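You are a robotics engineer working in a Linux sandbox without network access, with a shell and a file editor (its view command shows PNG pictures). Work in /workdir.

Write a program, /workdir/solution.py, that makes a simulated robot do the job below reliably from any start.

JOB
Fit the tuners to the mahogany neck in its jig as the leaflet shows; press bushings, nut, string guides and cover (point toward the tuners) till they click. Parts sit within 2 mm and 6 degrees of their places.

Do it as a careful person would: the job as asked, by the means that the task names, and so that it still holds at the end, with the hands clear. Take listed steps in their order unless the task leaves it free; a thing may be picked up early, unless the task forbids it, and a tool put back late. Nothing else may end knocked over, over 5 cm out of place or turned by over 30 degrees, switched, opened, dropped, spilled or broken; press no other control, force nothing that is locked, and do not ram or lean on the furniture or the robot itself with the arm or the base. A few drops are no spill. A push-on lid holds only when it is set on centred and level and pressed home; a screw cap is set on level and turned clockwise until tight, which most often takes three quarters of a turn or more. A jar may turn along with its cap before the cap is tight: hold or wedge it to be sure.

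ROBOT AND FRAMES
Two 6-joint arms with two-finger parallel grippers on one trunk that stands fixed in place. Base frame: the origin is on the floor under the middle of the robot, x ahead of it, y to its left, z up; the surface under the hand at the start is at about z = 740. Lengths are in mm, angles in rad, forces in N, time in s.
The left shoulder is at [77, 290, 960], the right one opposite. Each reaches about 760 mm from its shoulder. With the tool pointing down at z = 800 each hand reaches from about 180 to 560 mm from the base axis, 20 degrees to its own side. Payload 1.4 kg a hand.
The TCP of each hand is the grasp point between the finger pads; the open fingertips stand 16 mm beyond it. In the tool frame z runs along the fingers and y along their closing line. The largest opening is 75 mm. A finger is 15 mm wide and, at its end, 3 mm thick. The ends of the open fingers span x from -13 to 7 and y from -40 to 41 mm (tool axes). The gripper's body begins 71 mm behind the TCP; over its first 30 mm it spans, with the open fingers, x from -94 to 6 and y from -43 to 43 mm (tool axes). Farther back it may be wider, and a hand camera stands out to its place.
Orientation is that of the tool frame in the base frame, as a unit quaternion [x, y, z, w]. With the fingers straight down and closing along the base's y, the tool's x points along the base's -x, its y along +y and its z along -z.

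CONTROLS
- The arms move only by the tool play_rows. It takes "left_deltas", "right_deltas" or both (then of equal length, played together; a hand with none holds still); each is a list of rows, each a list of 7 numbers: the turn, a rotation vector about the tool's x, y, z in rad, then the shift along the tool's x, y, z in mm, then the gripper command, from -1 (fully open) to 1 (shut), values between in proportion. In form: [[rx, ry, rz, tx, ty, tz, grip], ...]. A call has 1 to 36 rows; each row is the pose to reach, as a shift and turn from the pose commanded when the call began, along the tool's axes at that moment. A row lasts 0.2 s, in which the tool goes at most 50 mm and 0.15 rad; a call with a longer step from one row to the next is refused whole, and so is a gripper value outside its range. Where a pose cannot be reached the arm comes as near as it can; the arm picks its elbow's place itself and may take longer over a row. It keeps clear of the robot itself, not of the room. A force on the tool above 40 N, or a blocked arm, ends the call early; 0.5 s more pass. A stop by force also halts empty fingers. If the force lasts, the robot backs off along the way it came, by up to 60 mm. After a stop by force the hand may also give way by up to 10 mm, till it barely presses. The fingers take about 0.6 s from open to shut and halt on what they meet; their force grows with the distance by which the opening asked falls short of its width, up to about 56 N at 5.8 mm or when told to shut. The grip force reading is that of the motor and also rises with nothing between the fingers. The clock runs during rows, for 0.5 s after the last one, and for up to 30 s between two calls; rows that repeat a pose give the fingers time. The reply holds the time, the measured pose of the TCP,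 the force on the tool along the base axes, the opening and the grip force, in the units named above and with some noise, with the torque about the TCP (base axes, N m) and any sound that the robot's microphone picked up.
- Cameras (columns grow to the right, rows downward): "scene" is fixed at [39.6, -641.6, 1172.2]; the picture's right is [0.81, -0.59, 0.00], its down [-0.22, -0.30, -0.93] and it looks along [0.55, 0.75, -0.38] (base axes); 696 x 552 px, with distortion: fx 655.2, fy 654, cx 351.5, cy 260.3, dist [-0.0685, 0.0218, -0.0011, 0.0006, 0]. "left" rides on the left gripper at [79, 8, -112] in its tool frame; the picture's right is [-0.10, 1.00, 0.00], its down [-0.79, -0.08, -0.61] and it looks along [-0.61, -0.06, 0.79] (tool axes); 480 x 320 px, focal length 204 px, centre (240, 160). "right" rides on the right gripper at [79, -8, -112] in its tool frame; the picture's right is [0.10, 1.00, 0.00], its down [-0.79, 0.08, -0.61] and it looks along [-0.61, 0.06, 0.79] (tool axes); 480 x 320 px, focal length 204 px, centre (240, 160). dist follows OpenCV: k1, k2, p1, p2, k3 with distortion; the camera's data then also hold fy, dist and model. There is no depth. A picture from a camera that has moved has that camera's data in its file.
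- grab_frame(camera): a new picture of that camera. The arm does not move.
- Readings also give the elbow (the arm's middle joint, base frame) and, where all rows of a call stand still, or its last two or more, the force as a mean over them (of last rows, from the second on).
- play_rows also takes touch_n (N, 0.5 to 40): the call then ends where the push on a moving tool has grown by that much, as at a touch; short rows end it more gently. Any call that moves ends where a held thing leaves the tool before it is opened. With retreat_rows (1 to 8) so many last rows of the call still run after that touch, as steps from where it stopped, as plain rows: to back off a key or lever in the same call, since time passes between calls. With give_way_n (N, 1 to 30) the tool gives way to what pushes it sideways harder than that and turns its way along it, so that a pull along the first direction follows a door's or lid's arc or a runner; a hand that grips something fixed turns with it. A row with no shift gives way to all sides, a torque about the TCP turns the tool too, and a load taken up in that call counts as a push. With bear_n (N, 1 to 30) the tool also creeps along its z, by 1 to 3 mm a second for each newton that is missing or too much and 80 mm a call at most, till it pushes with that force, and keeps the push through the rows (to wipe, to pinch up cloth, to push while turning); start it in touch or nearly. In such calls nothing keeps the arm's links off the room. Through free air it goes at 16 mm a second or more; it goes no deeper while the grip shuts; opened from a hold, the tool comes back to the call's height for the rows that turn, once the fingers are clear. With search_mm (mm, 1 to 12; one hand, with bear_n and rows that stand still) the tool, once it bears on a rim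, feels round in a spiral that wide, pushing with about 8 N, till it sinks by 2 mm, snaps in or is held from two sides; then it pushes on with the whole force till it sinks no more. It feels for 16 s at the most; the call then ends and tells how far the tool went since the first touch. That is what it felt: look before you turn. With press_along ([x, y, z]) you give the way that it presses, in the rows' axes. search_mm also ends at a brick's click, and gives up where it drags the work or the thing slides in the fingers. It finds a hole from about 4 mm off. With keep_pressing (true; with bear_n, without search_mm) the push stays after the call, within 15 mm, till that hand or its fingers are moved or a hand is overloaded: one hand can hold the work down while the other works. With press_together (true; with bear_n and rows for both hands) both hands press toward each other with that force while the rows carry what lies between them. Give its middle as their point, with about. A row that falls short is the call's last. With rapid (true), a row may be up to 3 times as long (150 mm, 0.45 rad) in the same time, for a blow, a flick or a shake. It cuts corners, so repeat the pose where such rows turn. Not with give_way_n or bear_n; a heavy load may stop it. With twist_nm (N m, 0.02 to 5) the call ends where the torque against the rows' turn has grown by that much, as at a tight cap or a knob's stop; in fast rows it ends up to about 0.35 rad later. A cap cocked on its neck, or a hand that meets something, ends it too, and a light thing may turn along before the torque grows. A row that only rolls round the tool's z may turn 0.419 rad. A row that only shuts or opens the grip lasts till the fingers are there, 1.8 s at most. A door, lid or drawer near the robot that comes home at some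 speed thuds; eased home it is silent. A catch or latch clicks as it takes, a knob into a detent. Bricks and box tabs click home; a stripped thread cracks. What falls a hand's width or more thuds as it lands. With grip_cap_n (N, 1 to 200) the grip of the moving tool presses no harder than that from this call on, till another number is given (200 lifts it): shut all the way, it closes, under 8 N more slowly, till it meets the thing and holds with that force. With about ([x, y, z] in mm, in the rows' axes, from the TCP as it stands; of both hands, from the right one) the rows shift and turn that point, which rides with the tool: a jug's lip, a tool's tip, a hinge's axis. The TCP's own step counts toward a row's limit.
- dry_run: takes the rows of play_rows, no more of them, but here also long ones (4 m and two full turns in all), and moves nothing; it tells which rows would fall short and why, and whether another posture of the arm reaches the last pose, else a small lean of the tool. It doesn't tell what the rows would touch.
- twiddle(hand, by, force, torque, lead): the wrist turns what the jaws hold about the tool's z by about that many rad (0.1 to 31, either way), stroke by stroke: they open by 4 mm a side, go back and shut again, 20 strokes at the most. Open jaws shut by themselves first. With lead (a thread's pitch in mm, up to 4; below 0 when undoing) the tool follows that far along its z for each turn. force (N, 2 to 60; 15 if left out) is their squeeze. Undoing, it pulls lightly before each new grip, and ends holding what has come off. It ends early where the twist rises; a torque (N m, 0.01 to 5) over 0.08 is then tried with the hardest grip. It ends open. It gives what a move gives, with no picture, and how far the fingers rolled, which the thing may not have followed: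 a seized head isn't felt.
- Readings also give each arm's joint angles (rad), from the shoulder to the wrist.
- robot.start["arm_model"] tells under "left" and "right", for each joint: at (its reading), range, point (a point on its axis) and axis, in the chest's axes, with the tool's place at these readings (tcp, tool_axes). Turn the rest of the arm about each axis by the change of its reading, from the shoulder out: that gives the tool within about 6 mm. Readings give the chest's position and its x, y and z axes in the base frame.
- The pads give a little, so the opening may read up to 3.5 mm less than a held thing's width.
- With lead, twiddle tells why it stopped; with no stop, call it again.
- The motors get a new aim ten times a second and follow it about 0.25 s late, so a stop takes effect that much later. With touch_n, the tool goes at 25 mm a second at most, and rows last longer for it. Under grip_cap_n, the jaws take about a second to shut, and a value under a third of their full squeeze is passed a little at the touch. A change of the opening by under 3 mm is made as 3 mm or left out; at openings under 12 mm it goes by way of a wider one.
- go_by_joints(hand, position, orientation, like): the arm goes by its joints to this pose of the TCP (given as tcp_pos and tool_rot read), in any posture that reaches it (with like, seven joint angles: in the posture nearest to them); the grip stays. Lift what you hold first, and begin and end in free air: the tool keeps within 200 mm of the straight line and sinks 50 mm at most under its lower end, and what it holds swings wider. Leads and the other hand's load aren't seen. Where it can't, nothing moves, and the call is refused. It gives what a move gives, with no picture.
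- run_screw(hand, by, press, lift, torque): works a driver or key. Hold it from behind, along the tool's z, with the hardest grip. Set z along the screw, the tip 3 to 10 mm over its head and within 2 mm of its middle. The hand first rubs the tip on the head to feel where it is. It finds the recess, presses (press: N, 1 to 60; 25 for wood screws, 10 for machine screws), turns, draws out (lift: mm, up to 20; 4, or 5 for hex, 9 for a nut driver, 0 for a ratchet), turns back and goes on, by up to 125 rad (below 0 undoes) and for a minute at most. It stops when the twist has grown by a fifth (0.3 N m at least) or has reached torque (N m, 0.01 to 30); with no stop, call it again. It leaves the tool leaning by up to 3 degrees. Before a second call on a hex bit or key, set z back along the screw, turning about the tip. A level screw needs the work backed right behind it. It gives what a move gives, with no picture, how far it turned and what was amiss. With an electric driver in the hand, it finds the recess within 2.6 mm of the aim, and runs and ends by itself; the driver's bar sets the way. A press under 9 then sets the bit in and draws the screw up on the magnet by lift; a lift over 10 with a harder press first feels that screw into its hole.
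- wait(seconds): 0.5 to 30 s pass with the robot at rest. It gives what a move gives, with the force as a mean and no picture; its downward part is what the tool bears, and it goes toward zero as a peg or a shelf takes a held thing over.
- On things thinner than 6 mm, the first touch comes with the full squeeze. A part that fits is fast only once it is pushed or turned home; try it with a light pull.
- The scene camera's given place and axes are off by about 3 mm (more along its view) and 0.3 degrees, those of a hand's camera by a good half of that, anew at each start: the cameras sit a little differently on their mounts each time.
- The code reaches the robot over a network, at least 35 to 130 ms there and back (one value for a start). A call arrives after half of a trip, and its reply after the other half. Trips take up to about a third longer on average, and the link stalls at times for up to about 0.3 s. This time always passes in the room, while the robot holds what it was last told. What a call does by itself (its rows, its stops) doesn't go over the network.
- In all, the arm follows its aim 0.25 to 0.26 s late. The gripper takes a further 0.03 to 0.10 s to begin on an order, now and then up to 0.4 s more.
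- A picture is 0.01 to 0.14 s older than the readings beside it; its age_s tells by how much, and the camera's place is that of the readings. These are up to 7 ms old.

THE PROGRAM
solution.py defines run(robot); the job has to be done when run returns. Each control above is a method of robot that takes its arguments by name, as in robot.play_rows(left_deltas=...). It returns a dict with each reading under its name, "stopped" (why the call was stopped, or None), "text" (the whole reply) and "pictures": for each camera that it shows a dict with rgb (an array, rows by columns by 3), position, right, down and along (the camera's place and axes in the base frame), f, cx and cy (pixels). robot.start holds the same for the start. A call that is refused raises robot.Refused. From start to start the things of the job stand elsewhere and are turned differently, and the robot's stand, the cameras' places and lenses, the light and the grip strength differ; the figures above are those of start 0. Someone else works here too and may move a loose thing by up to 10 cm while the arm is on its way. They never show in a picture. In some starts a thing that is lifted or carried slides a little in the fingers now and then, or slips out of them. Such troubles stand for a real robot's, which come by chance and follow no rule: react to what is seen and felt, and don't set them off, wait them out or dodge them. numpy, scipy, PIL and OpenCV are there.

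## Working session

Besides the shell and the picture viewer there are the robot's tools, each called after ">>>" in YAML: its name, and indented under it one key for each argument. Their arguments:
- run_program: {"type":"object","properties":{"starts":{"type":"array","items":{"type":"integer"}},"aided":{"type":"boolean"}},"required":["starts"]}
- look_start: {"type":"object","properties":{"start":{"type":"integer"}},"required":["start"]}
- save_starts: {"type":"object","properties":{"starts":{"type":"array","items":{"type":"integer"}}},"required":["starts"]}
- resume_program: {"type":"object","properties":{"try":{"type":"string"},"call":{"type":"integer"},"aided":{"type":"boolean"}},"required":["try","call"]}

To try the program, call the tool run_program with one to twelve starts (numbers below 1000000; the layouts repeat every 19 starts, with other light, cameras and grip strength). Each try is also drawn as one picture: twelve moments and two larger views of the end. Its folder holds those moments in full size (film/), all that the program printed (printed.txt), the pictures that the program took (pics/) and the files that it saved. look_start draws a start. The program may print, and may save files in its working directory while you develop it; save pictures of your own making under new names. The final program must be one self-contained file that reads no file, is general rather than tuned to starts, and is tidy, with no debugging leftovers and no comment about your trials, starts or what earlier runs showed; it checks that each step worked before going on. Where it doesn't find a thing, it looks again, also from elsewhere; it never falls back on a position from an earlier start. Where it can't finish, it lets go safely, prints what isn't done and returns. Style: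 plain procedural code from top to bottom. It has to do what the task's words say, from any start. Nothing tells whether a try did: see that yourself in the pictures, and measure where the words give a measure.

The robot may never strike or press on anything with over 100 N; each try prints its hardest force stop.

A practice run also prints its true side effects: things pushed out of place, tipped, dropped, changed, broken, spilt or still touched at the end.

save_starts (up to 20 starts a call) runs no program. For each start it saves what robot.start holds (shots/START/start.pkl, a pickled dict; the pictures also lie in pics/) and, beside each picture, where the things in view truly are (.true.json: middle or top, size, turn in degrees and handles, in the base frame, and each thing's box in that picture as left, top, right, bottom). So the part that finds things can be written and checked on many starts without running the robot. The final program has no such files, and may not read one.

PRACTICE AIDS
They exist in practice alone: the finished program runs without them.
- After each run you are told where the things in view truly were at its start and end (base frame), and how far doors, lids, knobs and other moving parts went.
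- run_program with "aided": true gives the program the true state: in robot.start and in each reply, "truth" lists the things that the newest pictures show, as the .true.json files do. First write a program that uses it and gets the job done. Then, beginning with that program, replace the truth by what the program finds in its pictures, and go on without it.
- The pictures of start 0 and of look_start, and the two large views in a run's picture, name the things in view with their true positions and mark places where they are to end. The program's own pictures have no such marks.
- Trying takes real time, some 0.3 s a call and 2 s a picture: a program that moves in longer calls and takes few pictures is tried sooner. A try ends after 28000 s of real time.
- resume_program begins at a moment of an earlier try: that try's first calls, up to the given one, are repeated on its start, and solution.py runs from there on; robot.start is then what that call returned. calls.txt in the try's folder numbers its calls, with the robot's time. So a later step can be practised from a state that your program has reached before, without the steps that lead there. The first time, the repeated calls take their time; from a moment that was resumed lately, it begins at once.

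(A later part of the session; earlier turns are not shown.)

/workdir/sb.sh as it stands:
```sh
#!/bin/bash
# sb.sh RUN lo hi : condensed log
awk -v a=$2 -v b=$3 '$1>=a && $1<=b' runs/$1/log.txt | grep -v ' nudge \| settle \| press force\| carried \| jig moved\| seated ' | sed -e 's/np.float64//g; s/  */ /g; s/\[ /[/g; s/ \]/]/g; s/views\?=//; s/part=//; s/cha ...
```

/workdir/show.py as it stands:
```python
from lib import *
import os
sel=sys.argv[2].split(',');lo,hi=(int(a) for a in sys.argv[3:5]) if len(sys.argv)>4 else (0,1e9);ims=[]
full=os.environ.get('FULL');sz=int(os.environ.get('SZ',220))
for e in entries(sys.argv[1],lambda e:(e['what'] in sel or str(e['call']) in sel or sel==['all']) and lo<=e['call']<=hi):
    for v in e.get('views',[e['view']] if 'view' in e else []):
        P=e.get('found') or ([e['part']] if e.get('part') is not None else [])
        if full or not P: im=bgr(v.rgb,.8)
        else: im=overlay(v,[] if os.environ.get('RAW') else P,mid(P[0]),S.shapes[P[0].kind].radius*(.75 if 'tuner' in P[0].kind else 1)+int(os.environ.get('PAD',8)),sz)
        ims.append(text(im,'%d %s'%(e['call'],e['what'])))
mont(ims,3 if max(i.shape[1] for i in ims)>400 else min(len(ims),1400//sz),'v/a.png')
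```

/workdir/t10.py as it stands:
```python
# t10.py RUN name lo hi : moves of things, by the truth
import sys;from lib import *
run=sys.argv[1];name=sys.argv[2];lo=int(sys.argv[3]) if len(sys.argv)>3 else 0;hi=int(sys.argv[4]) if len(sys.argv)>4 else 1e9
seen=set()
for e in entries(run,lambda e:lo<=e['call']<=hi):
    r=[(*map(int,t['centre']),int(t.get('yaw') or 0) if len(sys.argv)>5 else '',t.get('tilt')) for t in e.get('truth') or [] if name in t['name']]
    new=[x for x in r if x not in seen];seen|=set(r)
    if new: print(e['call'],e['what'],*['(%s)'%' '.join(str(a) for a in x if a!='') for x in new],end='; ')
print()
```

```bash
cd /workdir && cat src/h_handle.py src/k_fit.py | grep -v '^\s*note(\|^$'
```

```text
# ---------------------------------------------------------------- looking closely
def landmarks_in(cameras):
    """Roughly how many landmarks each of these cameras would have near by in its picture."""
    frames = np.array([S.body[name] for name in BODY_STATE])[S.marks[::6, 16].astype(int)]
    local = apply(inverse(cameras), apply(frames, S.marks[::6, None, :3])[:, 0])
    x, y, depth = np.moveaxis(local, -1, 0)
    return np.sum((abs(x) < 1.1 * depth) & (y > -0.75 * depth) & (y < 0.2 * depth) & (depth < 300), 1)
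def close_views(spot, radius, count=2, hands=HANDS):
    """Looks at a spot from near by, each time from another side."""
    choices = np.array([(yaw, pitch, roll, distance) for yaw in range(-160, 161, 20) for pitch in (-40, -25, -10, 8, 22, 34, 46)
                        for roll in (0, -40, 40) for distance in (115, 135, 160, 190, 230) if distance > 3.5 * radius])
    yaws, pitches, rolls, distances = choices.T * [[DEG], [DEG], [DEG], [1]]
    rotations = np.array([pointing_down(*angles) for angles in zip(yaws, pitches, rolls)])
    sights = rotations @ [-np.sin(0.24), 0, np.cos(0.24)]
    line = spot - sights[:, None] * np.arange(12, 90, 3.0)[:, None]
    over_shelf = spot + S.origin + sights * (SHELF[2] - spot[2]) / sights[:, 2:]
    common = (4 * np.any(ground_at(line) > line[..., 2] - 3, 1) + np.clip((SHELF[:2] + radius + 20 - abs(over_shelf[:, :2])).min(1) / 2, 0, 20)
              + distances / 50 + 2 * abs(pitches - 0.4) + 3 * abs(rolls) + 10 * np.maximum(sights[:, 2] + 0.65, 0))
    tools, costs = {}, {}
    for hand in hands:
        tools[hand] = pose(rotations, spot - sights * distances[:, None] - rotations @ S.arm[hand].mount[:3, 3])
        costs[hand] = common + 0.4 * reach_cost(hand, tools[hand])
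        chosen, width = costs[hand] < np.inf, S.arm[hand].width
        near = tools[hand][chosen]
        costs[hand][chosen] += (body_cost(hand, near, width, 10) + clash_cost(shifted(near, -14 * Z), width)
                                + 3 * np.exp(-landmarks_in(near @ S.arm[hand].mount) / 10))
    views = []
    for _ in range(count + 3):
        hand = min(hands, key=lambda each: costs[each].min() - 1.0 * (each == S.active))
        k = costs[hand].argmin()
        if len(views) == count or costs[hand][k] == np.inf:
            break
        for each in hands:
            costs[each] += 3 * np.exp(-(length(sights - sights[k]) / 0.55) ** 2)
        costs[hand][k] = np.inf
        if can_reach(hand, [tools[hand][k]]):
            travel(hand, tools[hand][k], np.inf)
            views.append(look(hand))
    if not views:
        raise Setback("no camera gets near")
    return views
def inspect(part):
    """Replaces a loose part by what close views show there; gives the nearest such part, or None."""
    map_obstacles()
    model, spot = S.shapes[part.kind], middle_of(part)
    part.tries += 1
    views = close_views(apply(part.frame, model.hull).mean(0), model.radius)
    area = [(spot[k] - model.radius - 8, spot[k] + model.radius + 8) for k in (0, 1)]
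    S.parts = [each for each in S.parts if each is not part and not (is_doubtful(each) and lies_within(each, area))]
    found = [each for each in find_parts(views, area, S.parts) if each.colour + 4 * each.edges > 1.5 - 0.06 * S.setbacks]
    S.parts += found
    seen = min(found, key=lambda each: length(middle_of(each) - spot) + 15 * (each.kind != part.kind), default=None)
    if seen:
        seen.tries, seen.failed = part.tries, part.failed
        if seen.kind == "nut":
            find_nut_top(seen, views)
        if not S.shapes[seen.kind].spins:
            seen.frame = upright_spin(seen.frame)
    return seen
def find_loose(kind, near):
    """Inspects the parts that look like this kind until one proves to be so, and searches the bench when none is left."""
    def rank(part):
        glint = is_doubtful(part) and any(each.fitted and distance_to(each, middle_of(part)) < 25 for each in S.parts)
        return (length(middle_of(part) - near) + 300 * part.tries + 500 * is_doubtful(part) + 2000 * (part.kind != kind)
                + 3000 * glint - 1e4 * part.lodged)
    searched = False
    for _ in range(20):
        alike = [part for part in S.parts if not part.fitted and S.shapes[part.kind].colour == S.shapes[kind].colour
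                 and (part.kind == kind or not (part.tries or part.lodged))]
        if not alike and searched:
            break
        if not alike:
            search_bench()
            searched = True
            continue
        part = min(alike, key=rank)
        seen = part if part.lodged else inspect(part)
        if seen and seen.kind == kind:
            return seen
        if not seen and part.kind == kind and rank(part) < 3000:
            search_round(middle_of(part))
    raise Setback(f"no loose {kind} is in sight")
def refit(kind, views, frame, modes, steps=np.zeros((0, 6))):
    """Fits a part near an expected pose, starting from that pose and from these twists of it.
    The modes are the twists by which the pose may be off.
    """
    model = S.shapes[kind]
    prior, hub = inverse(modes.T @ modes), apply(frame, np.array([model.weight], float))[0]
    twists = np.vstack([np.zeros(6), steps])
    frames = refine(model, views, np.array([twisted(frame, twist, hub) for twist in twists]), prior, twists, False, (2.0, 1.4, 1.0, 0.8))
    score, colour, edges = appraise(model, views, frames)
    k = np.argmax(score - 0.012 * abs(score.max()) * np.sqrt(np.sum(twists @ prior * twists, 1)))
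    return Record(kind=kind, frame=frames[k], score=score[k], colour=colour[k], edges=edges[k])
def star(*sizes):
    """Twists of these sizes along each of the six axes, either way."""
    steps = np.vstack([np.diag(size) for size in sizes])
    return np.vstack([steps, -steps])[np.tile(steps.any(1), 2)]
def is_there(seen):
    return seen.colour + 2 * seen.edges > 0.45 and seen.edges > 0.12 and seen.colour > -0.15
def measure(kind, goal, rise, count):
    """How a part sits that should be at a goal, or up to so far above it; None if it isn't to be seen there."""
    model = S.shapes[kind]
    map_obstacles()
    views = close_views(apply(goal, model.hull).mean(0), model.radius, count)
    steps = np.vstack([star([0.2, 0.2, 0, 1.5, 1.5, 0]) + np.r_[np.zeros(5), lift] for lift in np.arange(0, rise + 1, 3)])
    seen = refit(kind, views, goal, np.diag([0.1, 0.1, 0.1, 2, 2, 3]), steps)
    return seen.frame if is_there(seen) and seen.edges > 0.21 and seen.colour + 2 * seen.edges > 0.85 else None
def slot_signs(frame, view):
    """How much darker a nut in this pose is where its string slots would be than between them; negative if no darker."""
    sight = unit(apply(inverse(frame), view.camera[None, :3, 3])[0] - [0, 0, 9.5])
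    bands = [(np.linspace((0, -1.7, 9.5), (0, 1.7, 9.5), 8), sight[2]),
             (np.linspace((0, 2.25, 8.1), (0, 2.25, 9.9), 8) * [1, np.sign(sight[1]), 1], abs(sight[1]))]
    places = np.linspace(-1, 1, 5)[:, None, None] + np.arange(-17.5, 18, 3.5)[:, None] + np.linspace(-0.6, 0.6, 5)
    signs = 0.0
    for band, facing in bands:
        pixels = project(view.camera, (band + places[..., None, None] * X) @ frame[:3, :3].T + frame[:3, 3])[0]
        if facing > 0.2 and not sample(view.mask, pixels, cv2.INTER_NEAREST).any():
            light = sample(view.rgb.mean(2), pixels, cv2.INTER_CUBIC)
            light = light.mean(3).min(2) / light.max()
            signs += facing * (np.mean(light[:, 1::2] - (light[:, :-1:2] + light[:, 2::2]) / 2, 1).max() - 0.05)
    return signs
def find_nut_top(nut, views):
    """Settles which long edge of the nut is its top, with more views if these leave it in doubt."""
    flipped = nut.frame @ pose(turn(np.pi * X), 9.5 * Z)
    lead = sum(slot_signs(nut.frame, view) - slot_signs(flipped, view) for view in views)
    if abs(lead) < 0.12:
        lead += sum(slot_signs(nut.frame, view) - slot_signs(flipped, view) for view in close_views(middle_of(nut), 22, 5))
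    if lead < 0:
        nut.frame = flipped
# ---------------------------------------------------------------- picking up and setting down
def approach_of(tool):
    """The way up that keeps a part between the open fingers."""
    return unit(Z - tool[:3, 1] * tool[2, 1])
def squeezed(kind, frame, grip):
    """A part's pose in the tool frame once the pads have lined it up as the grip intends."""
    closing = grip[:3, 1]
    wanted = frame[:3, :3].T @ Y
    closing = unit(wanted * [1, 1, 0]) if kind not in ("nut", "cover") else closing
    centre = apply(frame, grip[None, :3, 3] + 12 * grip[:3, 2])[0]
    frame = twisted(frame, np.r_[np.cross(frame[:3, :3] @ closing, Y), 0, 0, 0], centre)
    return shifted(frame, Y * (inverse(grip)[1, 3] - frame[1, 3]))
def feasible_move(part, goal, detour):
    """The best move for a part among those that the robot says it can make, or None."""
    map_obstacles(part)
    for _ in range(12):
        move = plan_move(part, goal, detour)
        if move.cost == np.inf:
            break
        tool = part.frame @ move.grip
        part.failed.append((move.hand, tool))
        set_fingers(move.hand, move.width + OPENING)
        if can_reach(move.hand, [shifted(tool, 25 * approach_of(tool)), tool]):
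            return move
    return None
def drag(part):
    """Bears lightly on a part that the fingers can't get round, and drags it into the open."""
    for _ in range(8):
        cost, hand, tool, tip, way = plan_drag(part)
        if cost < np.inf and set_fingers(hand, 0) and can_reach(hand, [shifted(tool, 20 * Z), tool, shifted(tool, way)]):
            break
    else:
        raise Setback(f"no arm gets at the {part.kind}")
    travel(hand, shifted(tool, 20 * Z))
    look(hand)
    for height in (10, 4, 0):
        settle(hand, shifted(tool, height * Z), 1.2, 1.2, 3, tip)
    bear(hand, -3.0)
    glide(hand, shifted(tool_pose(hand), way + 4 * unit(way)), 3)
    bear(hand, 0.0)
    glide(hand, shifted(tool, way + 25 * Z), 8)
    set_fingers(hand, 25)
    part.frame, part.failed = shifted(part.frame, way - 3 * unit(way)), []
def pick(part, move, goal):
    hand, arm = move.hand, S.arm[move.hand]
    tool = part.frame @ move.grip
    way, height = approach_of(tool), 28 if part.kind.endswith("tuner") or part.lodged else 17
    travel(hand, shifted(tool, (height + 4) * way))
    settle(hand, shifted(tool, height * way), 2.5, 3, 2, pace=6)
    view = look(hand)
    seen = refit(part.kind, [view], part.frame, np.diag([0.01, 0.01, 0.02, 1, 1, 0.1]), star([0, 0, 0, 2, 2, 0]))
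    part.lodged = False
    if not is_there(seen):
        raise Setback(f"the {part.kind} isn't where it was")
    tool = seen.frame @ move.grip
    settle(hand, shifted(tool, (height - 7) * way), 1.5, 3, 3, pace=5)
    for _ in range(3):
        settle(hand, shifted(tool, 4 * way), 1.3, 2, 3, pace=5)
        if settle(hand, tool, 1.7, 0.8, 3):
            break
    set_fingers(hand, 0)
    reached = tool_pose(hand)
    frame = squeezed(part.kind, inverse(reached) @ seen.frame, move.grip)
    arm.held = Record(kind=part.kind, frame=frame, width=move.width, source=reached, goal=goal)
    check_grip(hand)
    S.parts.remove(part)
    glide(hand, shifted(reached, 25 * way), 8)
def see_held(hand):
    """Corrects where the held part sits in the fingers: it mostly creeps a little, and now and then it slides."""
    view, held, tool = look(hand), S.arm[hand].held, tool_pose(hand)
    frame = tool @ held.frame
    hub, (x, y, z) = apply(frame, np.array([S.shapes[held.kind].weight], float))[0], tool[:3, :3].T
    swing = np.r_[y, np.cross(y, hub - tool[:3, 3] - 12 * z)]
    spin = np.r_[frame[:3, 2], np.cross(frame[:3, 2], hub - frame[:3, 3])] * held.kind.endswith("tuner")
    modes = np.array([swing, spin, np.r_[0, 0, 0, x], np.r_[0, 0, 0, z]])
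    crept, slid = (refit(held.kind, [view], frame, np.vstack([modes * sizes, np.diag([0.008] * 3 + [0.25] * 3)]),
                         np.vstack([modes * sizes * share for share in (-1.5, -0.7, 0.7, 1.5)]))
                   for sizes in np.array([[0.012, 0.06, 0.8, 0.8], [0.2, 0.15, 3, 3]])[..., None])
    plausible = held.kind == "nut" and crept.edges > 0.4  # a nut's shaded side hardly shows, so a wrong pose may fit better
    seen = slid if slid.edges > max(crept.edges + 0.15, 0.36) and slid.score > crept.score and not plausible else crept
    if seen.edges > 0.27 and is_there(seen):
        held.frame = inverse(tool) @ seen.frame
        if seen is slid and seen.frame[:3, 2] @ frame[:3, 2] < np.cos(5 * DEG):
            raise Setback(f"the {held.kind} has slid in the fingers")
def hover(hand, frame, height):
    """Brings the held part so high over a pose, and looks how it sits in the fingers."""
    tool = frame @ inverse(S.arm[hand].held.frame)
    travel(hand, shifted(tool, (height + 6) * Z))
    settle(hand, shifted(tool, height * Z), 2, 2, 2, pace=6)
    see_held(hand)
def hold_over(hand, goals, height):
    """Brings the held part over the handiest of these goals, and gives that goal."""
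    held = S.arm[hand].held
    map_obstacles()
    tools = goals @ inverse(held.frame)
    costs = np.min([fitting_cost(hand, shifted(tools, lift * Z), held.width + OPENING) + 2 * lift for lift in (0.5, 1.5, 3)], 0)
    for k in np.argsort(costs)[:4]:
        if costs[k] < np.inf and can_reach(hand, [shifted(tools[k], height * Z), tools[k]]):
            hover(hand, goals[k], height)
            return goals[k]
    raise Setback(f"the {held.kind} can't be brought to its place in this grip")
def bring(hand, frame, across, along, tries):
    """Nudges the held part to a pose, minding its foot most; gives how far the foot is then off."""
    held = S.arm[hand].held
    tool, foot = frame @ inverse(held.frame), held.frame[:3, 3]
    settle(hand, tool, across, along, tries, foot, lever=S.shapes[held.kind].lever)
    return -miss_of(hand, tool, foot)
def bear_down(hand, frame, height):
    """Nudges the held part once toward this height over a pose; gives how far from that pose its foot then is."""
    return bring(hand, shifted(frame, height * Z), 0, 0, 1) + height * Z
def press_held(hand, forces):
    held = S.arm[hand].held
    press(hand, (held.frame @ [0, 0, FITS[held.kind].face / 2, 1])[:3], forces)
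def lower_into(hand, goal, rim, floor):
    """Lowers the held part into a recess, from its rim down to a floor, both so far above a goal.
    As long as it lands on the rim, it is lifted and tried where the recess is then likeliest to be,
    given that the camera tells least about distances along its line of sight.
    """
    sight = unit(goal[:3, 3] - (tool_pose(hand) @ S.arm[hand].mount)[:3, 3])
    strays = np.mgrid[-7:7.1:0.25, -7:7.1:0.25, :1].reshape(3, -1).T
    odds = (2 + length(strays - 0.5 * sight * [1, 1, 0]) ** 2 - 0.8 * (strays @ sight - 0.5 * sight[:2] @ sight[:2]) ** 2) ** -2
    kind, landings, depth = S.arm[hand].held.kind, [rim - 0.4], min(3.2, 0.55 * (rim - floor))
    for tap in range(21):
        stray, level = strays[odds.argmax()], np.clip(np.median(landings) + 0.4, rim, rim + 1.5)
        aim = twisted(goal, np.r_[0, 0, 0.5 * DEG * np.sqrt(tap) * np.sin(1.7 * tap), stray])
        if tap and tap % 7 == 0:
            bring(hand, shifted(goal, (rim + 7) * Z), 2, 2, 2)
            see_held(hand)
        over = bring(hand, shifted(aim, (level + 1.8) * Z), 0.7, 1.0, 4) + (level + 1.8) * Z
        off = over if over[2] < level - depth else bear_down(hand, aim, level - 5)
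        if off[2] > level + 0.4:
            off = bear_down(hand, aim, level - 5)
        there = shifted(aim, off * [1, 1, 0])
        if off[2] < level - 1.2:
            off[2] = bear_down(hand, there, max(level - 6, floor - 1))[2]
        if kind == "guide" and level - depth <= off[2] < np.median(landings) - 1.5 and S.clicks < 1:
            press_held(hand, FORCES[:2])
        if S.clicks > 0:
            return
        if off[2] < level - depth:
            beside_post = kind == "bushing" and length((there - goal)[:2, 3]) > 4.5
            if not beside_post:
                bring(hand, shifted(there, floor * Z), 3, 0.8, 3)
                return
            bring(hand, shifted(there, (level + 2) * Z), 3, 1.5, 2)
        landings.append(max(off[2], rim - 1.5))
        for touched in [stray, *np.linspace(stray + over, stray + off, 3) * [1, 1, 0]]:
            odds *= 1 - 0.27 * np.exp(-(length(strays - touched) / 1.1) ** 2)
    raise Setback(f"the {kind} won't go into its place")
def let_go(hand):
    """Opens the fingers a little and lifts them clear."""
    arm, tool = S.arm[hand], tool_pose(hand)
    held, arm.held = arm.held, None
    S.parts.append(new_part(held.kind, tool @ held.frame, edges=1.0))
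    set_fingers(hand, max(held.width + OPENING, 13))
    glide(hand, shifted(tool, 30 * approach_of(tool)), 6)
    return S.parts[-1]
def set_aside(hand):
    """Sets the held part down where it can be gripped afresh, or else where it was taken from."""
    held = S.arm[hand].held
    map_obstacles()
    finishing = {each: finishing_costs(each, held.kind, held.goal) for each in HANDS}
    for _ in range(4):
        _, tool, cost = staging(hand, held.kind, inverse(held.frame)[None], np.array([held.width + OPENING]), np.zeros(1), held.goal, finishing)
        if cost < np.inf and can_reach(hand, [shifted(tool, 12 * Z), tool]):
            frame = tool @ held.frame
            break
    else:
        frame = held.source @ held.frame
        frame = shifted(frame, np.clip(resting_lift(S.shapes[held.kind], frame), 0, 3) * Z)
    hover(hand, frame, 12)
    bring(hand, shifted(frame, 4 * Z), 2, 1.5, 2)
    bring(hand, shifted(frame, -0.3 * Z), 2.5, 0.8, 2)
    return let_go(hand)
def fetch(kind, goal):
    """Gets a loose part of this kind into a hand, in a grip that serves to bring it to the goal."""
    part = find_loose(kind, goal[:3, 3])
    for detour in (3.5, 5, 7, 10, 14, 20):
        move, stuck = feasible_move(part, goal, detour), part.lodged
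        if move is None and stuck:
            part.lodged = False
            raise Setback(f"the {kind} is stuck where no arm gets at it")
        if move is None:
            drag(part)
        else:
            pick(part, move, goal)
            if move.direct and not stuck:
                return move.hand
            part = set_aside(move.hand)
        S.missed_at, part = middle_of(part), inspect(part)
        if part is None or part.kind != kind:
            raise Setback(f"the {kind} isn't where it was put")
        S.missed_at = None
    raise Setback(f"the {kind} won't come to hand")
def sits_well(frame, goal, round_part, across, low, high, lean):
    """Whether a pose is so near a goal: sideways, in height and in its turn."""
    off = twist_between(goal, frame)
    return length(off[3:5]) < across and low < off[5] < high and length(off[:2]) < lean and (round_part or abs(off[2]) < lean)
def enter(kind, frame):
    """Lists a part at this pose, in the stead of whatever was thought to be there."""
    part = new_part(kind, frame, edges=1.0)
    S.parts = [each for each in S.parts if (each.fitted and each.kind != kind) or not overlap(part, each)] + [part]
    return part
def found_in_place(kind, goal, rise):
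    """After a setback: the part that has come to stand at a goal all the same, or None."""
    if not S.setbacks or any(part.lodged for part in S.parts):
        return None
    frame = measure(kind, goal, rise, 2)
    if frame is None or not sits_well(frame, goal, not S.shapes[kind].spins, 2.5, -2, rise, 9 * DEG):
        return None
    return enter(kind, frame)
def confirm(part, goal, rise, *limits):
    """Looks whether a part is in its place, and once more if it doesn't seem so; if not, it counts as loose again."""
    for count, reach in ((2, rise), (4, 14 if part.kind == "bushing" else rise + 3)):
        frame = measure(part.kind, goal, reach, count)
        part.fitted = frame is not None and sits_well(frame, goal, not S.shapes[part.kind].spins, *limits)
        part.frame, part.lodged = part.frame if frame is None else frame, frame is not None and not part.fitted
        if part.fitted:
            return
    raise Setback(f"the {part.kind} doesn't sit in its place")
# ---------------------------------------------------------------- the push fits
def note_neck_in_place():
    """Drops the landmarks that the neck now hides, and takes the tuners to stand in its holes."""
    S.marks = S.marks[(S.marks[:, 16] != list(BODY_STATE).index("jig")) | (S.marks[:, 2] <= 760)]
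    for part in S.parts:
        if part.fitted:
            x, y = min(POSTS, key=lambda post: length(part.frame[:2, 3] - on_neck(*post, 0)[:2, 3]))
            part.frame[:2, 3] = on_neck(x, y, 0)[:2, 3]
    S.clicks = 0
def on_neck(x, y, z):
    return S.body["neck"] @ pose(position=(x, y, z))
# For each push fit: how far above home the part first meets its place, how far above home it is let go
# (0 if it is pressed home while held), the height of the face to press on, and the fingers' opening for that.
FITS = {"bushing": Record(rim=18.2, release=4.5, face=9.0, opening=9.0),
        "nut": Record(rim=5.7, release=1.2, face=9.5, opening=0.0),
        "cover": Record(rim=6.1, release=2.2, face=8.9, opening=0.0),
        "guide": Record(rim=6.4, release=0.0, face=15.7, opening=0.0)}
RIDGE = 2.9  # so far above home the nut stands on the ridge before its slot
FORCES = (14, 20, 25, 29, 33)
def press_home(part):
    """Presses on a part that stands in its place, with the hand turned otherwise than in earlier attempts."""
    fit, local = FITS[part.kind], inverse(S.body["neck"]) @ part.frame
    map_obstacles(part)
    tools, tips = pressing_poses((part.frame @ [0, 0, fit.face, 1])[:3], (0, *range(10, 41, 5)))
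    costs = {hand: pose_cost(hand, tools, fit.opening, 0) - 0.5 * (hand == S.active) for hand in HANDS}
    for hand, tool in part.failed:
        costs[hand] += 1.5 * np.exp(-(length(tools[:, :3, 0] - tool[:3, 0]) / 0.6) ** 2)
    hand = min(HANDS, key=lambda each: costs[each].min())
    tool, edge = tools[costs[hand].argmin()], tips[costs[hand].argmin()]
    part.failed.append((hand, tool))
    S.arm[hand].grip = 1 - 25 / 37.5
    travel(hand, shifted(tool, 24 * Z))
    set_fingers(hand, fit.opening)
    settle(hand, shifted(tool, 12 * Z), 1.5, 2, 3, edge, pace=5)
    look(hand)
    tool = shifted(tool, (S.body["neck"] @ local - part.frame)[:3, 3])
    for _ in range(3):
        settle(hand, shifted(tool, 3.5 * Z), 0.7, 1.5, 4, edge)
        settle(hand, tool, 0, 0, 1, edge)
        if length(miss_of(hand, tool, edge)[:2]) < 1.1:
            break
    press(hand, edge, FORCES)
    glide(hand, shifted(tool, 22 * Z), 6)
    set_fingers(hand, 25)
    jolt()
def jolt():
    """Allows that a press has shifted the neck and the jig a little."""
    for name in ("neck", "jig"):
        disturb(name, [0, 0, 0.001, 0.4, 0.4, 0], 240 * Y)
def slide_into_slot(hand, goal):
    """Lands the held nut on the ridge and slides it against the end of the fingerboard, where it drops into its slot."""
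    along = S.body["neck"][:3, 1]
    for tap in range(12):
        aim = twisted(goal, np.r_[0, 0, 0.5 * DEG * np.sqrt(tap) * np.sin(2.4 * tap), 0, 0, 0])
        if tap and tap % 4 == 0:
            bring(hand, shifted(goal, (RIDGE + 9) * Z - 2.3 * along), 2, 2, 2)
            see_held(hand)
        bring(hand, shifted(aim, (RIDGE + 2) * Z - 2.3 * along), 0.8, 1.0, 4)
        landed = bear_down(hand, shifted(aim, -2.3 * along), RIDGE - 3.5)[2]
        for push, drop in ((1, 1), (1.5, 3), (0.3, 3)):
            off = bear_down(hand, shifted(aim, push * along), landed - drop)
        if off[2] < min(landed - 1.2, RIDGE - 0.3) or off[2] < RIDGE - 2.2 or S.clicks > 0:
            return
    raise Setback("the nut won't go into its slot")
def insert(kind, place):
    """Brings a loose part to its place on the neck and lets it go there, pressed home if the grip allows."""
    fit = FITS[kind]
    hand = fetch(kind, shifted(on_neck(*place), fit.release * Z))
    goal = hold_over(hand, equal_goals(kind, shifted(on_neck(*place), fit.release * Z)), fit.rim - fit.release + 7)
    goal = pose(goal[:3, :3], on_neck(*place)[:3, 3])
    if kind == "nut":
        slide_into_slot(hand, goal)
        bring(hand, shifted(goal, fit.release * Z), 1.2, 1.2, 4)
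    else:
        lower_into(hand, goal, fit.rim, fit.release)
    if not fit.release and S.clicks < 1:
        press_held(hand, FORCES)
    jolt()
    return let_go(hand)
def fit_part(kind, place):
    """Puts a part in its place on the neck and presses it until it clicks.
    A part that has clicked is fast in the neck and is not touched again.
    """
    if S.clicks < 1:
        part = found_in_place(kind, on_neck(*place), 3.5) or insert(kind, place)
    for attempt in range(6):
        if S.clicks < 1 and attempt % 2 == 0:
            confirm(part, on_neck(*place), 3.0, 2.2, -1.5, 4.5, 13 * DEG)
        if S.clicks < 1:
            part.fitted = False
            press_home(part)
    if S.clicks < 1:
        part.lodged, part.failed = True, []
        raise Setback(f"the {kind} doesn't click")
    part = enter(kind, on_neck(*place))
    part.fitted = True
    drop_covered_marks(part)
    S.clicks = 0
def drop_covered_marks(part):
    """Drops the neck's landmarks under a fitted part."""
    hull = apply(inverse(S.body["neck"]) @ part.frame, S.shapes[part.kind].hull)[:, :2]
    covered = np.all((S.marks[:, :2] > hull.min(0) - 1.5) & (S.marks[:, :2] < hull.max(0) + 1.5), 1)
    S.marks = S.marks[~(covered & (S.marks[:, 16] == list(BODY_STATE).index("neck")))]
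```

```bash
cd /workdir && grep -n "checkpoint" runs/064_start4/log.txt | tail -2; a=$(grep "checkpoint" runs/064_start4/log.txt | tail -1 | cut -d' ' -f1); ./sb.sh 064_start4 $a 1900 170 | head -90; python t10.py 064_start4 mahog $a 2300;  python t10.py 064_start4 guide $a 2300 | cut -c1-1500
```

```text
1212:1137 checkpoint name=the nut
1356:1255 checkpoint name=the cover
1255 checkpoint name=the cover
1265 inspect m148/23,m130/13 <guide [-84.7 245.3 741.5] t73 c0.60 e0.27> found=<guide [-84.6 245.1 741.8] t68 c0.80 e0.31>
1267 plan left width=11.00 direct=True cost=5.17
1273 before m137/11 <guide [-84.1 245.2 741.8] t68 c0.62 e0.22> ch=[0. -0. 0.1 0.5 0.1 0.]
1278 shut miss=[0. 0.5 -0.3 0.1 1.8 -0.3] width=9.20
1286 held m57/54 <guide [18.1 73.9 788.2] t1 c0.17 e0.31> ch=[-0. -0. 0. -0.2 -0.1 0.]
1291 tap aim=[0.5 0. 0.] over=[0.9 0.3 7.4] off=[0.6 -0.1 4.1]
1292 sink z=2.14
1295 inhand <guide [21.1 71.2 779.6] t0 c0.00 e0.00>
1300 >> play_rows left hand out of reach, approached as far as the arm can: row 11 (row 11: the arm would meet the robot's body; short by 7.0 mm and 0.017 rad)
1301 >> play_rows left hand out of reach, approached as far as the arm can: row 2 (row 2: the arm would meet the robot's body; short by 19.0 mm and 0.052 rad)
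1315 measure m16/16,m102/0 <guide [18.3 70.7 782.1] t4 c0.01 e0.09> off=[-2.2 3.6 -0.3 -1.5 -0.8 4.1]
1335 measure m15/15,m103/0,m108/0,m37/0 <guide [22.7 69.9 780.4] t10 c0.12 e0.13> off=[-6.2 -8.4 -0.1 2.9 -1.6 2.3]
1335 setback the guide doesn't sit in its place
1356 measure m15/15,m56/0 <guide [24.3 68.9 780.2] t5 c0.28 e0.14> off=[-4.5 -1.4 -0.1 2.7 -1.1 2.1]
1366 inspect m9/9,m52/0 <guide [17.1 73.2 775.] t2 c0.00 e1.00> found=
1387 recount m94/0,m75/0,m59/0,m130/1 found=<guide [39. 64.1 785.9] t73 c0.75 e0.25>,<guide [39.7 20.1 785.9] t73 c0.80 e0.29>,<guide [-6.6 34.4 783.6] t10 c0.51 e0.22>,<
1397 inspect m108/0,m43/0 <guide [40.3 -20.5 785.9] t73 c1.06 e0.31> found=<guide [37.1 -14. 798.9] t158 c0.64 e0.27>
1399 plan left width=7.00 direct=False cost=15.15
1405 before m37/0 <guide [35.6 -14.3 798.9] t158 c-0.11 e0.19> ch=[-0. -0.1 -0.1 -1.5 -0.3 -0.]
1405 setback the guide isn't where it was
1428 measure m14/13,m51/0 <guide [24.7 72.3 781.2] t5 c0.22 e0.18> off=[-2.9 -4.1 -0. 2.4 0.4 3.2]
1441 inspect m5/5,m83/0 <guide [89.9 97.1 741.5] t73 c0.61 e0.12> found=
1461 recount m84/1,m49/0,m35/0,m53/0 found=<guide [28.8 70.6 800.] t180 c0.55 e0.28>,<guide [37.1 19.8 785.9] t73 c0.88 e0.24>,<guide [82.5 60.3 740.7] t41 c0.78 e0.29>,<
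1470 inspect m20/6,m32/1 <guide [77.3 231.1 740.7] t38 c0.99 e0.34> found=<guide [65.2 249.6 741.5] t73 c1.06 e0.15>,<guide [58. 213.2 741.5] t73 c0.92 e0.12>
1470 plan move=None
1472 drag cost=1.06 hand=left way=[15. 0.1 0.] <guide [65.2 249.6 741.5] t73 c1.06 e0.15>
1502 inspect m16/0,m59/0 <guide [77.2 249.7 741.5] t73 c1.06 e0.15> found=
1502 setback the guide isn't where it was put
1537 recount m62/2,m21/0,m0/0,m8/8 found=<guide [75.5 153.3 741.3] t27 c0.94 e0.14>,<guide [80.3 238.2 740.3] t38 c0.98 e0.14>,<guide [87.5 106. 741.4] t47 c0.96 e0.16>,<
1547 measure m16/16,m37/1 <guide [23.6 72.2 776.1] t6 c0.16 e0.24> off=[5.7 1.8 -0.7 2.1 1. -1.9]
1557 inspect m79/0,m4/4 <guide [82.5 60.3 740.7] t41 c0.78 e0.29> found=<guide [62.9 62.6 740.7] t39 c0.91 e0.19>,<guide [99.3 67.2 745.7] t89 c0.78 e0.19>
1557 plan move=None
1557 setback no arm gets at the guide
1577 measure m11/11,m37/1 <guide [24.7 72.6 781.1] t5 c0.12 e0.16> off=[-3.4 -3.8 0.5 1.5 -0.8 3.]
1589 inspect m23/0,m2/2 <guide [76.6 119.8 740.6] t28 c0.63 e0.15> found=
1609 recount m94/1,m41/0,m26/0,m70/3 found=<guide [26.2 21.3 785.9] t73 c0.70 e0.31>,<guide [36.1 59.8 790.] t89 c0.65 e0.32>,<guide [72.8 148.9 741.5] t73 c1.00 e0.17>,<
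1619 inspect m45/19,m46/0 <guide [36.1 59.8 790.] t89 c0.65 e0.32> found=<guide [31.3 68.1 800.1] t161 c0.52 e0.22>
1623 plan right width=7.00 direct=False cost=11.14
1627 before m19/3 <guide [30.4 67.2 800.] t161 c-0.03 e0.21> ch=[-0.1 0. 0.1 -0.9 -0.9 -0.]
1627 setback the guide isn't where it was
1658 measure m16/12,m32/0 <guide [26.3 70.2 778.] t8 c0.23 e0.13> off=[1.3 7.4 -0.3 -1.1 -1.6 -0.]
1668 inspect m19/14,m106/5 <guide [26.2 21.3 785.9] t73 c0.70 e0.31> found=<guide [32.1 28. 800.1] t180 c0.52 e0.23>
1670 plan right width=7.00 direct=False cost=26.06
1676 before m113/0 <guide [31.9 26.4 800.] t180 c0.66 e0.22> ch=[0. 0. -0. -0.3 -1.7 -0.]
1680 shut miss=[0.3 0. 0.2 0. 0.4 -0.9] width=4.50
1689 held m23/0 <guide [-100.6 -135.9 787.1] t109 c0.94 e0.07> ch=[0. 0. 0. 0. -0. 0.]
1693 aside off=[-6. -4.5 2.4 11.3 -9.7 26.5] <guide [-107.3 -134.8 760.1] t113 c0.00 e0.00>
1705 inspect m68/0,m102/0 <guide [-96. -144.6 786.6] t106 c0.00 e1.00> found=
1705 setback the guide isn't where it was put
1737 recount m168/3,m70/0,m171/0,m131/0 found=<guide [-55.5 -22.5 741.5] t73 c0.83 e0.14>,<guide [-81.8 -84.1 741.5] t73 c0.71 e0.12>,<guide [-36.8 -206. 748.7] t38 c0.86
1749 measure m10/1,m63/0 <guide [27.5 73.9 778.] t10 c0.62 e0.18> off=[-5. -8.6 0. 0.8 0.2 -0.1]
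1761 inspect m32/5,m17/3 <guide [81. 99.7 749.6] t107 c0.65 e0.23> found=<guide [83.3 76.1 741.9] t23 c0.97 e0.20>,<guide [77.7 90.3 741.5] t73 c0.95 e0.15>
1763 plan left width=11.00 direct=True cost=15.68
1769 before m1/1 <guide [77.9 89.4 741.5] t73 c0.45 e0.06> ch=[0. -0. -0. 0.3 -0.9 -0.]
1769 setback the guide isn't where it was
1791 measure m9/1,m63/0 <guide [27.6 73.5 778.6] t11 c0.62 e0.19> off=[-6.9 -9. 0.2 -0.3 -1.7 0.5]
1801 inspect m21/3,m36/5 <guide [83.3 76.1 741.9] t23 c0.97 e0.20> found=<guide [77.5 64.4 741.4] t43 c0.85 e0.27>,<guide [65.3 89. 741.1] t41 c0.82 e0.16>
1805 plan right width=11.00 direct=False cost=23.98
1809 before m3/2 <guide [75.4 64.2 741.4] t43 c0.89 e0.17> ch=[0. -0. -0.1 -2.1 -0.2 -0.]
1831 shut miss=[1.2 -1.1 -0. 3.2 2.5 17.8] width=0.00
1831 lost width=0.00 at=[82.2 54.1 783.5]
1831 setback the guide isn't in the fingers as it should be
1886 recount m62/0,m127/0,m207/7,m98/0 found=<guide [61.9 53.4 800.2] t180 c0.97 e0.19>,<guide [23. 32.4 785.9] t73 c0.96 e0.17>,<guide [53.2 74. 785.9] t73 c0.83 e0.18>,
1898 measure m93/5,m54/0 <guide [65.9 100.5 781.5] t4 c0.66 e0.09> off=[1.6 4.1 0.1 -1.4 -0.9 3.5]
1255 checkpoint (393 221 783 0); 1315 measure (427 249 783 0); 1689 held (338 77 771 1); 1693 aside (340 67 771 1); 1705 inspect (341 66 771 1); 2043 setback (345 66 772 13); 2055 jig (341 67 771 1); 
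1255 checkpoint (206 207 744 73); 
```

```bash
cd /workdir && awk '$1>=1286 && $1<=1316' runs/064_start4/log.txt | cut -c1-210; awk '$1>=1294 && $1<=1316' runs/064_start4/calls.txt | cut -c1-150; cat rec.py; python show.py 064_start4 held,measure 1280 1320
```

```text
1286 held view=m57/54 part=<guide [ 18.1  73.9 788.2] t1 c0.17 e0.31> change=[-0.  -0.   0.  -0.2 -0.1  0. ] slid=False other=(np.float64(0.31), np.float64(0.42))
1286 settle miss=[ 2.2 -2.3 -2. ] across=0.70 q3=2.10 swing=0.29
1287 nudge ask=0,10,0,-20,0,4 got=0,8,0,-16,-4,0 surplus=[-0.3 -0.3  0.4  1.7 -1.5  0.3]
1287 settle miss=[ 0.2 -0.8  0.6] across=0.70 q3=2.10 swing=0.31
1288 nudge ask=3,0,0,-2,5,6 got=0,4,2,-12,5,5 surplus=[-0.2  0.   0.2 -0.3 -2.1  0.6]
1288 settle miss=[-1.4  0.5  0.6] across=0.70 q3=2.10 swing=0.07
1289 nudge ask=6,0,0,5,11,3 got=5,0,0,3,9,2 surplus=[-0.1  0.2  0.1 -1.2 -1.7 -1.3]
1289 settle miss=[-1.5 -1.3  0.6] across=0.70 q3=2.10 swing=-0.30
1290 nudge ask=6,0,0,1,3,1 got=2,0,0,0,2,3 surplus=[ 0.1  0.2  0.1 -1.9 -2.2 -1.1]
1290 settle miss=[-0.9 -0.3  0.8] across=0.70 q3=2.10 swing=-0.15
1290 settle miss=[-0.9 -0.3 -6. ] across=0 q3=2.10 swing=-0.15
1291 nudge ask=2,17,0,-10,0,3 got=7,14,0,-10,12,2 surplus=[ 0.   0.9 -0.  -2.7 -1.6 -3.6]
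1291 settle miss=[-0.6  0.1 -2.7] across=0 q3=2.10 swing=-0.28
1291 tap aim=[0.5 0.  0. ] over=[0.9 0.3 7.4] off=[ 0.6 -0.1  4.1]
1291 settle miss=[ 0.   0.  -3.7] across=0 q3=2.10 swing=-0.28
1292 nudge ask=-6,8,0,-6,-15,-2 got=-4,5,0,-4,-2,-2 surplus=[-0.2  1.1 -0.1 -3.1 -1.7 -4.5]
1292 settle miss=[-0.3 -0.2 -1.7] across=0 q3=2.10 swing=-0.30
1292 sink z=2.14
1292 settle miss=[-0.3 -0.2 -2.1] across=3 q3=2.10 swing=-0.30
1293 nudge ask=-6,3,0,-1,-17,-1 got=-5,0,0,-1,-10,-5 surplus=[-0.4  1.4 -0.  -3.7 -2.  -6.1]
1293 settle miss=[-0.4  0.1 -1.8] across=3 q3=2.10 swing=-0.04
1294 nudge ask=-4,3,0,-1,-9,0 got=-2,0,0,0,-4,0 surplus=[-0.6  1.7 -0.1 -3.8 -1.5 -7.6]
1294 settle miss=[-0.1  0.3 -1.7] across=3 q3=2.10 swing=-0.04
1295 nudge ask=-4,3,0,-2,-8,0 got=0,0,0,0,-1,-3 surplus=[-0.8  2.   0.  -3.9 -1.3 -9. ]
1295 settle miss=[-0.2  0.3 -1.6] across=3 q3=2.10 swing=0.11
1295 inhand part=<guide [ 21.1  71.2 779.6] t0 c0.00 e0.00>
1296 press force=5.00 read=[-2.   1.7  6.9] moved=[ 0.4  0.1 -0.3 -0.8 -0.1 -0.4]
1297 press force=13.99 read=[-3.1  0.5  8.3] moved=[ 0.3  0.3 -0.2 -0.9 -0.2 -0.8]
1298 press force=19.98 read=[-2.9  0.6  7.9] moved=[ 0.3  0.1 -0.2 -0.8 -0.2 -1. ]
1299 press force=24.97 read=[-2.6  0.8  8.4] moved=[ 0.4  0.3 -0.3 -0.9 -0.3 -0.8]
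1300   >> play_rows left hand out of reach, approached as far as the arm can: row 11 (row 11: the arm would meet the robot's body; short by 7.0 mm and 0.017 rad)
1300 press force=28.96 read=[-1.8  0.3 25.8] moved=[  1.5   2.   -0.8  -7.9   4.2 -10.8]
1301   >> play_rows left hand out of reach, approached as far as the arm can: row 2 (row 2: the arm would meet the robot's body; short by 19.0 mm and 0.052 rad)
1301 press force=32.96 read=[-2.3  0.3 25.1] moved=[  1.5   2.   -0.8  -7.9   4.2 -10.8]
1315 measure views=m16/16,m102/0 part=<guide [ 18.3  70.7 782.1] t4 c0.01 e0.09> off=[-2.2  3.6 -0.3 -1.5 -0.8  4.1]
1294 1695.7 s play_rows
1295 1696.6 s play_rows
1296 1698.8 s play_rows
1297 1705.4 s play_rows
1298 1712.0 s play_rows
1299 1718.7 s play_rows
1300 1721.5 s play_rows
1301 1722.5 s play_rows
1302 1723.9 s play_rows
1303 1725.1 s play_rows
1304 1727.0 s play_rows
1305 1727.2 s dry_run
1306 1728.4 s play_rows
1307 1730.6 s play_rows
1308 1732.1 s play_rows
1309 1733.2 s play_rows
1310 1733.3 s grab_frame
1311 1733.4 s dry_run
1312 1734.6 s play_rows
1313 1739.1 s play_rows
1314 1740.1 s play_rows
1315 1740.2 s grab_frame
1316 1740.5 s dry_run
# development: a stand-in for the robot that counts calls and keeps the truth
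class DevStop(BaseException): pass
class Tape:
    def __init__(s,robot):
        s.r=robot;s.start=robot.start;s.Refused=robot.Refused;s.n=0;s.made=0;s.limit=4500;s.truth=robot.start.get('truth')
    def __getattr__(s,name):
        f=getattr(s.r,name)
        def g(**k):
            s.n+=1;s.made+=1
            if s.made>s.limit: raise DevStop
            r=f(**k)
            if r.get('truth'): s.truth=r['truth']
            x=[l for l in r['text'].split('\n') if l and not l.startswith(('left_','right_','chest','time_s','left joints','right joints','head pan','truth','pictures'))]
            x=[l for l in x if not (l.startswith('stops so far'))]
            if name=='grab_frame': x=[l for l in x if 'heard' in l]
            if x and 'every row is in reach' not in x[0]:
                with open('log.txt','a') as o: print(s.n,'  >>',name,' | '.join(x)[:400],file=o)
            return r
        return g
```

View /workdir/runs/064_start4/film.png

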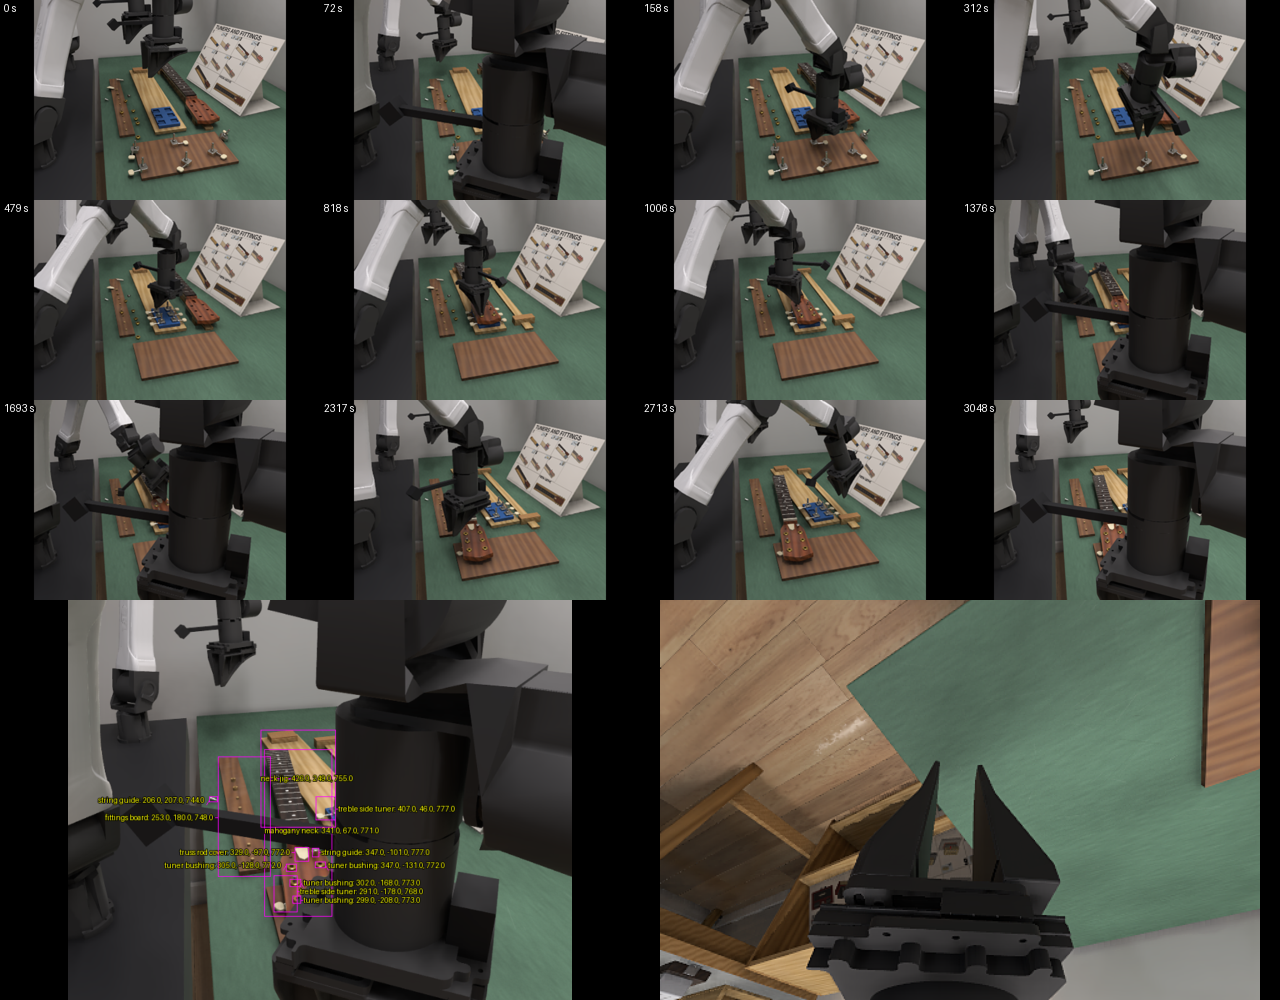

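```bash
cd /workdir && a=$(grep "checkpoint" runs/064_start11/log.txt | tail -1 | cut -d' ' -f1); ./sb.sh 064_start11 $a 1750 170 | head -70; python t10.py 064_start11 bushing $a 2750 | cut -c1-1200
```

```text
1456 checkpoint name=bushing 2
1466 inspect m228/65,m129/37 <bushing [-120.1 266.4 749.1] t0 c0.55 e0.40> found=<bushing [-120.7 266.7 749.5] t0 c0.85 e0.38>
1468 plan left width=14.10 direct=True cost=3.57
1473 before m209/32 <bushing [-120.4 266.7 749.5] t0 c0.73 e0.37> ch=[-0.1 0. 0. 0.3 0. 0.]
1478 shut miss=[-0.2 0.2 -0.1 -0.6 0.9 -0.8] width=13.60
1485 held m96/53 <bushing [22.6 0.4 804.4] t0 c0.63 e0.48> ch=[-0. -0.1 0. 0.1 -0.1 -0.4]
1490 tap aim=[0.2 -0.2 0.] over=[0.7 -0.8 19.4] off=[1.1 -0.1 15.4]
1491 sink z=10.24
1505 measure m1/0,m0/0 <bushing [24.4 1. 780.1] t1 c-0.31 e0.16> off=[-0.9 1.2 -0. 2.3 -0.9 1.6]
1526 measure m70/17,m1/1,m17/0,m196/40 <bushing [22.2 0.6 779.3] t6 c0.08 e0.19> off=[-5.8 1.1 -0.1 0.1 -1.3 0.7]
1526 setback the bushing doesn't sit in its place
1547 measure m0/0,m1/1 <bushing [23.2 -0.2 777.7] t3 c-0.49 e0.16> off=[-2. -2.2 -0.3 1.2 -1.9 -0.9]
1556 inspect m0/0,m218/99 <bushing [23.1 1.2 783.] t1 c0.00 e1.00> found=<guide [35.7 5.2 785.9] t73 c0.89 e0.14>
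1566 inspect m137/29,m205/60 <bushing [-104.3 46.7 746.7] t86 c0.61 e0.21> found=<bushing [-103.5 46.8 745.8] t80 c0.79 e0.32>
1568 plan left width=14.10 direct=False cost=12.92
1573 before m195/34 <bushing [-103.7 46.1 745.8] t80 c0.74 e0.30> ch=[-0. 0. 0.1 -0.1 -0.7 0.]
1582 shut miss=[0.4 0.2 0. -0.2 -0.7 0.2] width=13.20
1590 held m100/22 <bushing [-134.6 -17.9 764.] t72 c0.59 e0.36> ch=[-0.1 -0. 0. -0.1 0.2 -0.5]
1593 aside off=[0.4 0.3 -0.2 -0.2 -0.6 -0.] <bushing [-134.5 -18.5 753.9] t72 c0.00 e0.00>
1605 inspect m158/12,m185/7 <bushing [-134.7 -19.1 753.9] t72 c0.00 e1.00> found=<bushing [-133.3 -19. 752.9] t63 c0.92 e0.39>
1609 plan right width=14.10 direct=True cost=5.88
1613 before m93/26 <bushing [-133.8 -18.9 752.9] t63 c0.81 e0.23> ch=[-0. -0. 0. -0.5 0. -0.]
1632 shut miss=[0.2 1. 0.5 -0.3 -0.7 0.3] width=13.60
1639 held m212/43 <bushing [21.7 0.8 801.4] t0 c0.15 e0.37> ch=[-0.2 0. 0. 0.2 0.1 -0.1]
1644 tap aim=[0.2 0.5 0.] over=[-0.9 -0.8 17.9] off=[-0.9 -0.1 11.1]
1645 sink z=10.79
1662 measure m0/0,m0/0 <bushing [21.6 4.4 781.2] t3 c0.31 e0.26> off=[0.6 3.4 0.2 -0.6 2.8 2.6]
1682 measure m0/0,m0/0,m39/2,m195/41 <bushing [21.6 1.8 785.4] t6 c0.33 e0.23> off=[5.8 2.6 -0.9 -0.6 0.2 6.8]
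1682 setback the bushing doesn't sit in its place
1706 measure m49/2,m109/58 <bushing [24.4 2.6 780.4] t5 c0.82 e0.28> off=[3.7 -2.5 0.3 2.2 1.1 1.8]
1717 measure m62/5,m0/0 <bushing [21.2 4.8 781.9] t9 c0.64 e0.36> off=[7.8 5.5 -0.1 -1.3 3.2 3.4]
1739 measure m0/0,m0/0,m73/5,m195/36 <bushing [22.5 1.7 779.4] t7 c0.42 e0.19> off=[-3.2 6.2 0.6 0. 0.1 0.9]
1739 setback the bushing doesn't sit in its place
1456 checkpoint (443 77 747 79) (522 -6 783 0) (62 -150 50 0) (421 298 753 0) (586 7 762 134) (564 -6 783 0); 1478 shut (421 299 754 1); 1485 held (563 33 809 1); 1490 tap (564 33 799 2); 1491 sink (563 34 793 2); 1505 measure (564 34 784 0); 1582 shut (443 77 747 77); 1590 held (409 10 766 69); 1593 aside (410 9 756 70); 1605 inspect (409 9 755 63); 1632 shut (409 9 756 63); 1639 held (563 32 806 4); 1644 tap (563 34 794 3); 1662 measure (564 34 793 0); 
```

```bash
cd /workdir && cat show.py | head -40; FULL=1 SZ=400 python show.py 064_start11 measure 1500 1530; for r in runs/064_*; do echo -n "$r: "; grep -h " measure\| inspect" $r/log.txt | grep -o "m[0-9]*/[0-9]*" | awk -F'[m/]' '{n++; if ($2<15) z++} END {print z+0, "of", n}'; done;  for r in runs/060_*; do echo -n "$r: "; grep -h " measure\| inspect" $r/log.txt | grep -o "m[0-9]*/[0-9]*" | awk -F'[m/]' '{n++; if ($2<15) z++} END {print z+0, "of", n}'; done
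```

```text
from lib import *
import os
sel=sys.argv[2].split(',');lo,hi=(int(a) for a in sys.argv[3:5]) if len(sys.argv)>4 else (0,1e9);ims=[]
full=os.environ.get('FULL');sz=int(os.environ.get('SZ',220))
for e in entries(sys.argv[1],lambda e:(e['what'] in sel or str(e['call']) in sel or sel==['all']) and lo<=e['call']<=hi):
    for v in e.get('views',[e['view']] if 'view' in e else []):
        P=e.get('found') or ([e['part']] if e.get('part') is not None else [])
        if full or not P: im=bgr(v.rgb,.8)
        else: im=overlay(v,[] if os.environ.get('RAW') else P,mid(P[0]),S.shapes[P[0].kind].radius*(.75 if 'tuner' in P[0].kind else 1)+int(os.environ.get('PAD',8)),sz)
        ims.append(text(im,'%d %s'%(e['call'],e['what'])))
mont(ims,3 if max(i.shape[1] for i in ims)>400 else min(len(ims),1400//sz),'v/a.png')
runs/064_start0: 0 of 74
runs/064_start1: 0 of 80
runs/064_start11: 51 of 142
runs/064_start12: 23 of 94
runs/064_start17: 0 of 88
runs/064_start2: 1 of 154
runs/064_start4: 8 of 136
runs/064_start5: 0 of 94
runs/064_start7: 0 of 76
runs/060_start11: 0 of 44
runs/060_start17: 0 of 
runs/060_start2: 0 of 200
runs/060_start3: 0 of 110
runs/060_start6: 0 of 92
runs/060_start8: 0 of 120
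```

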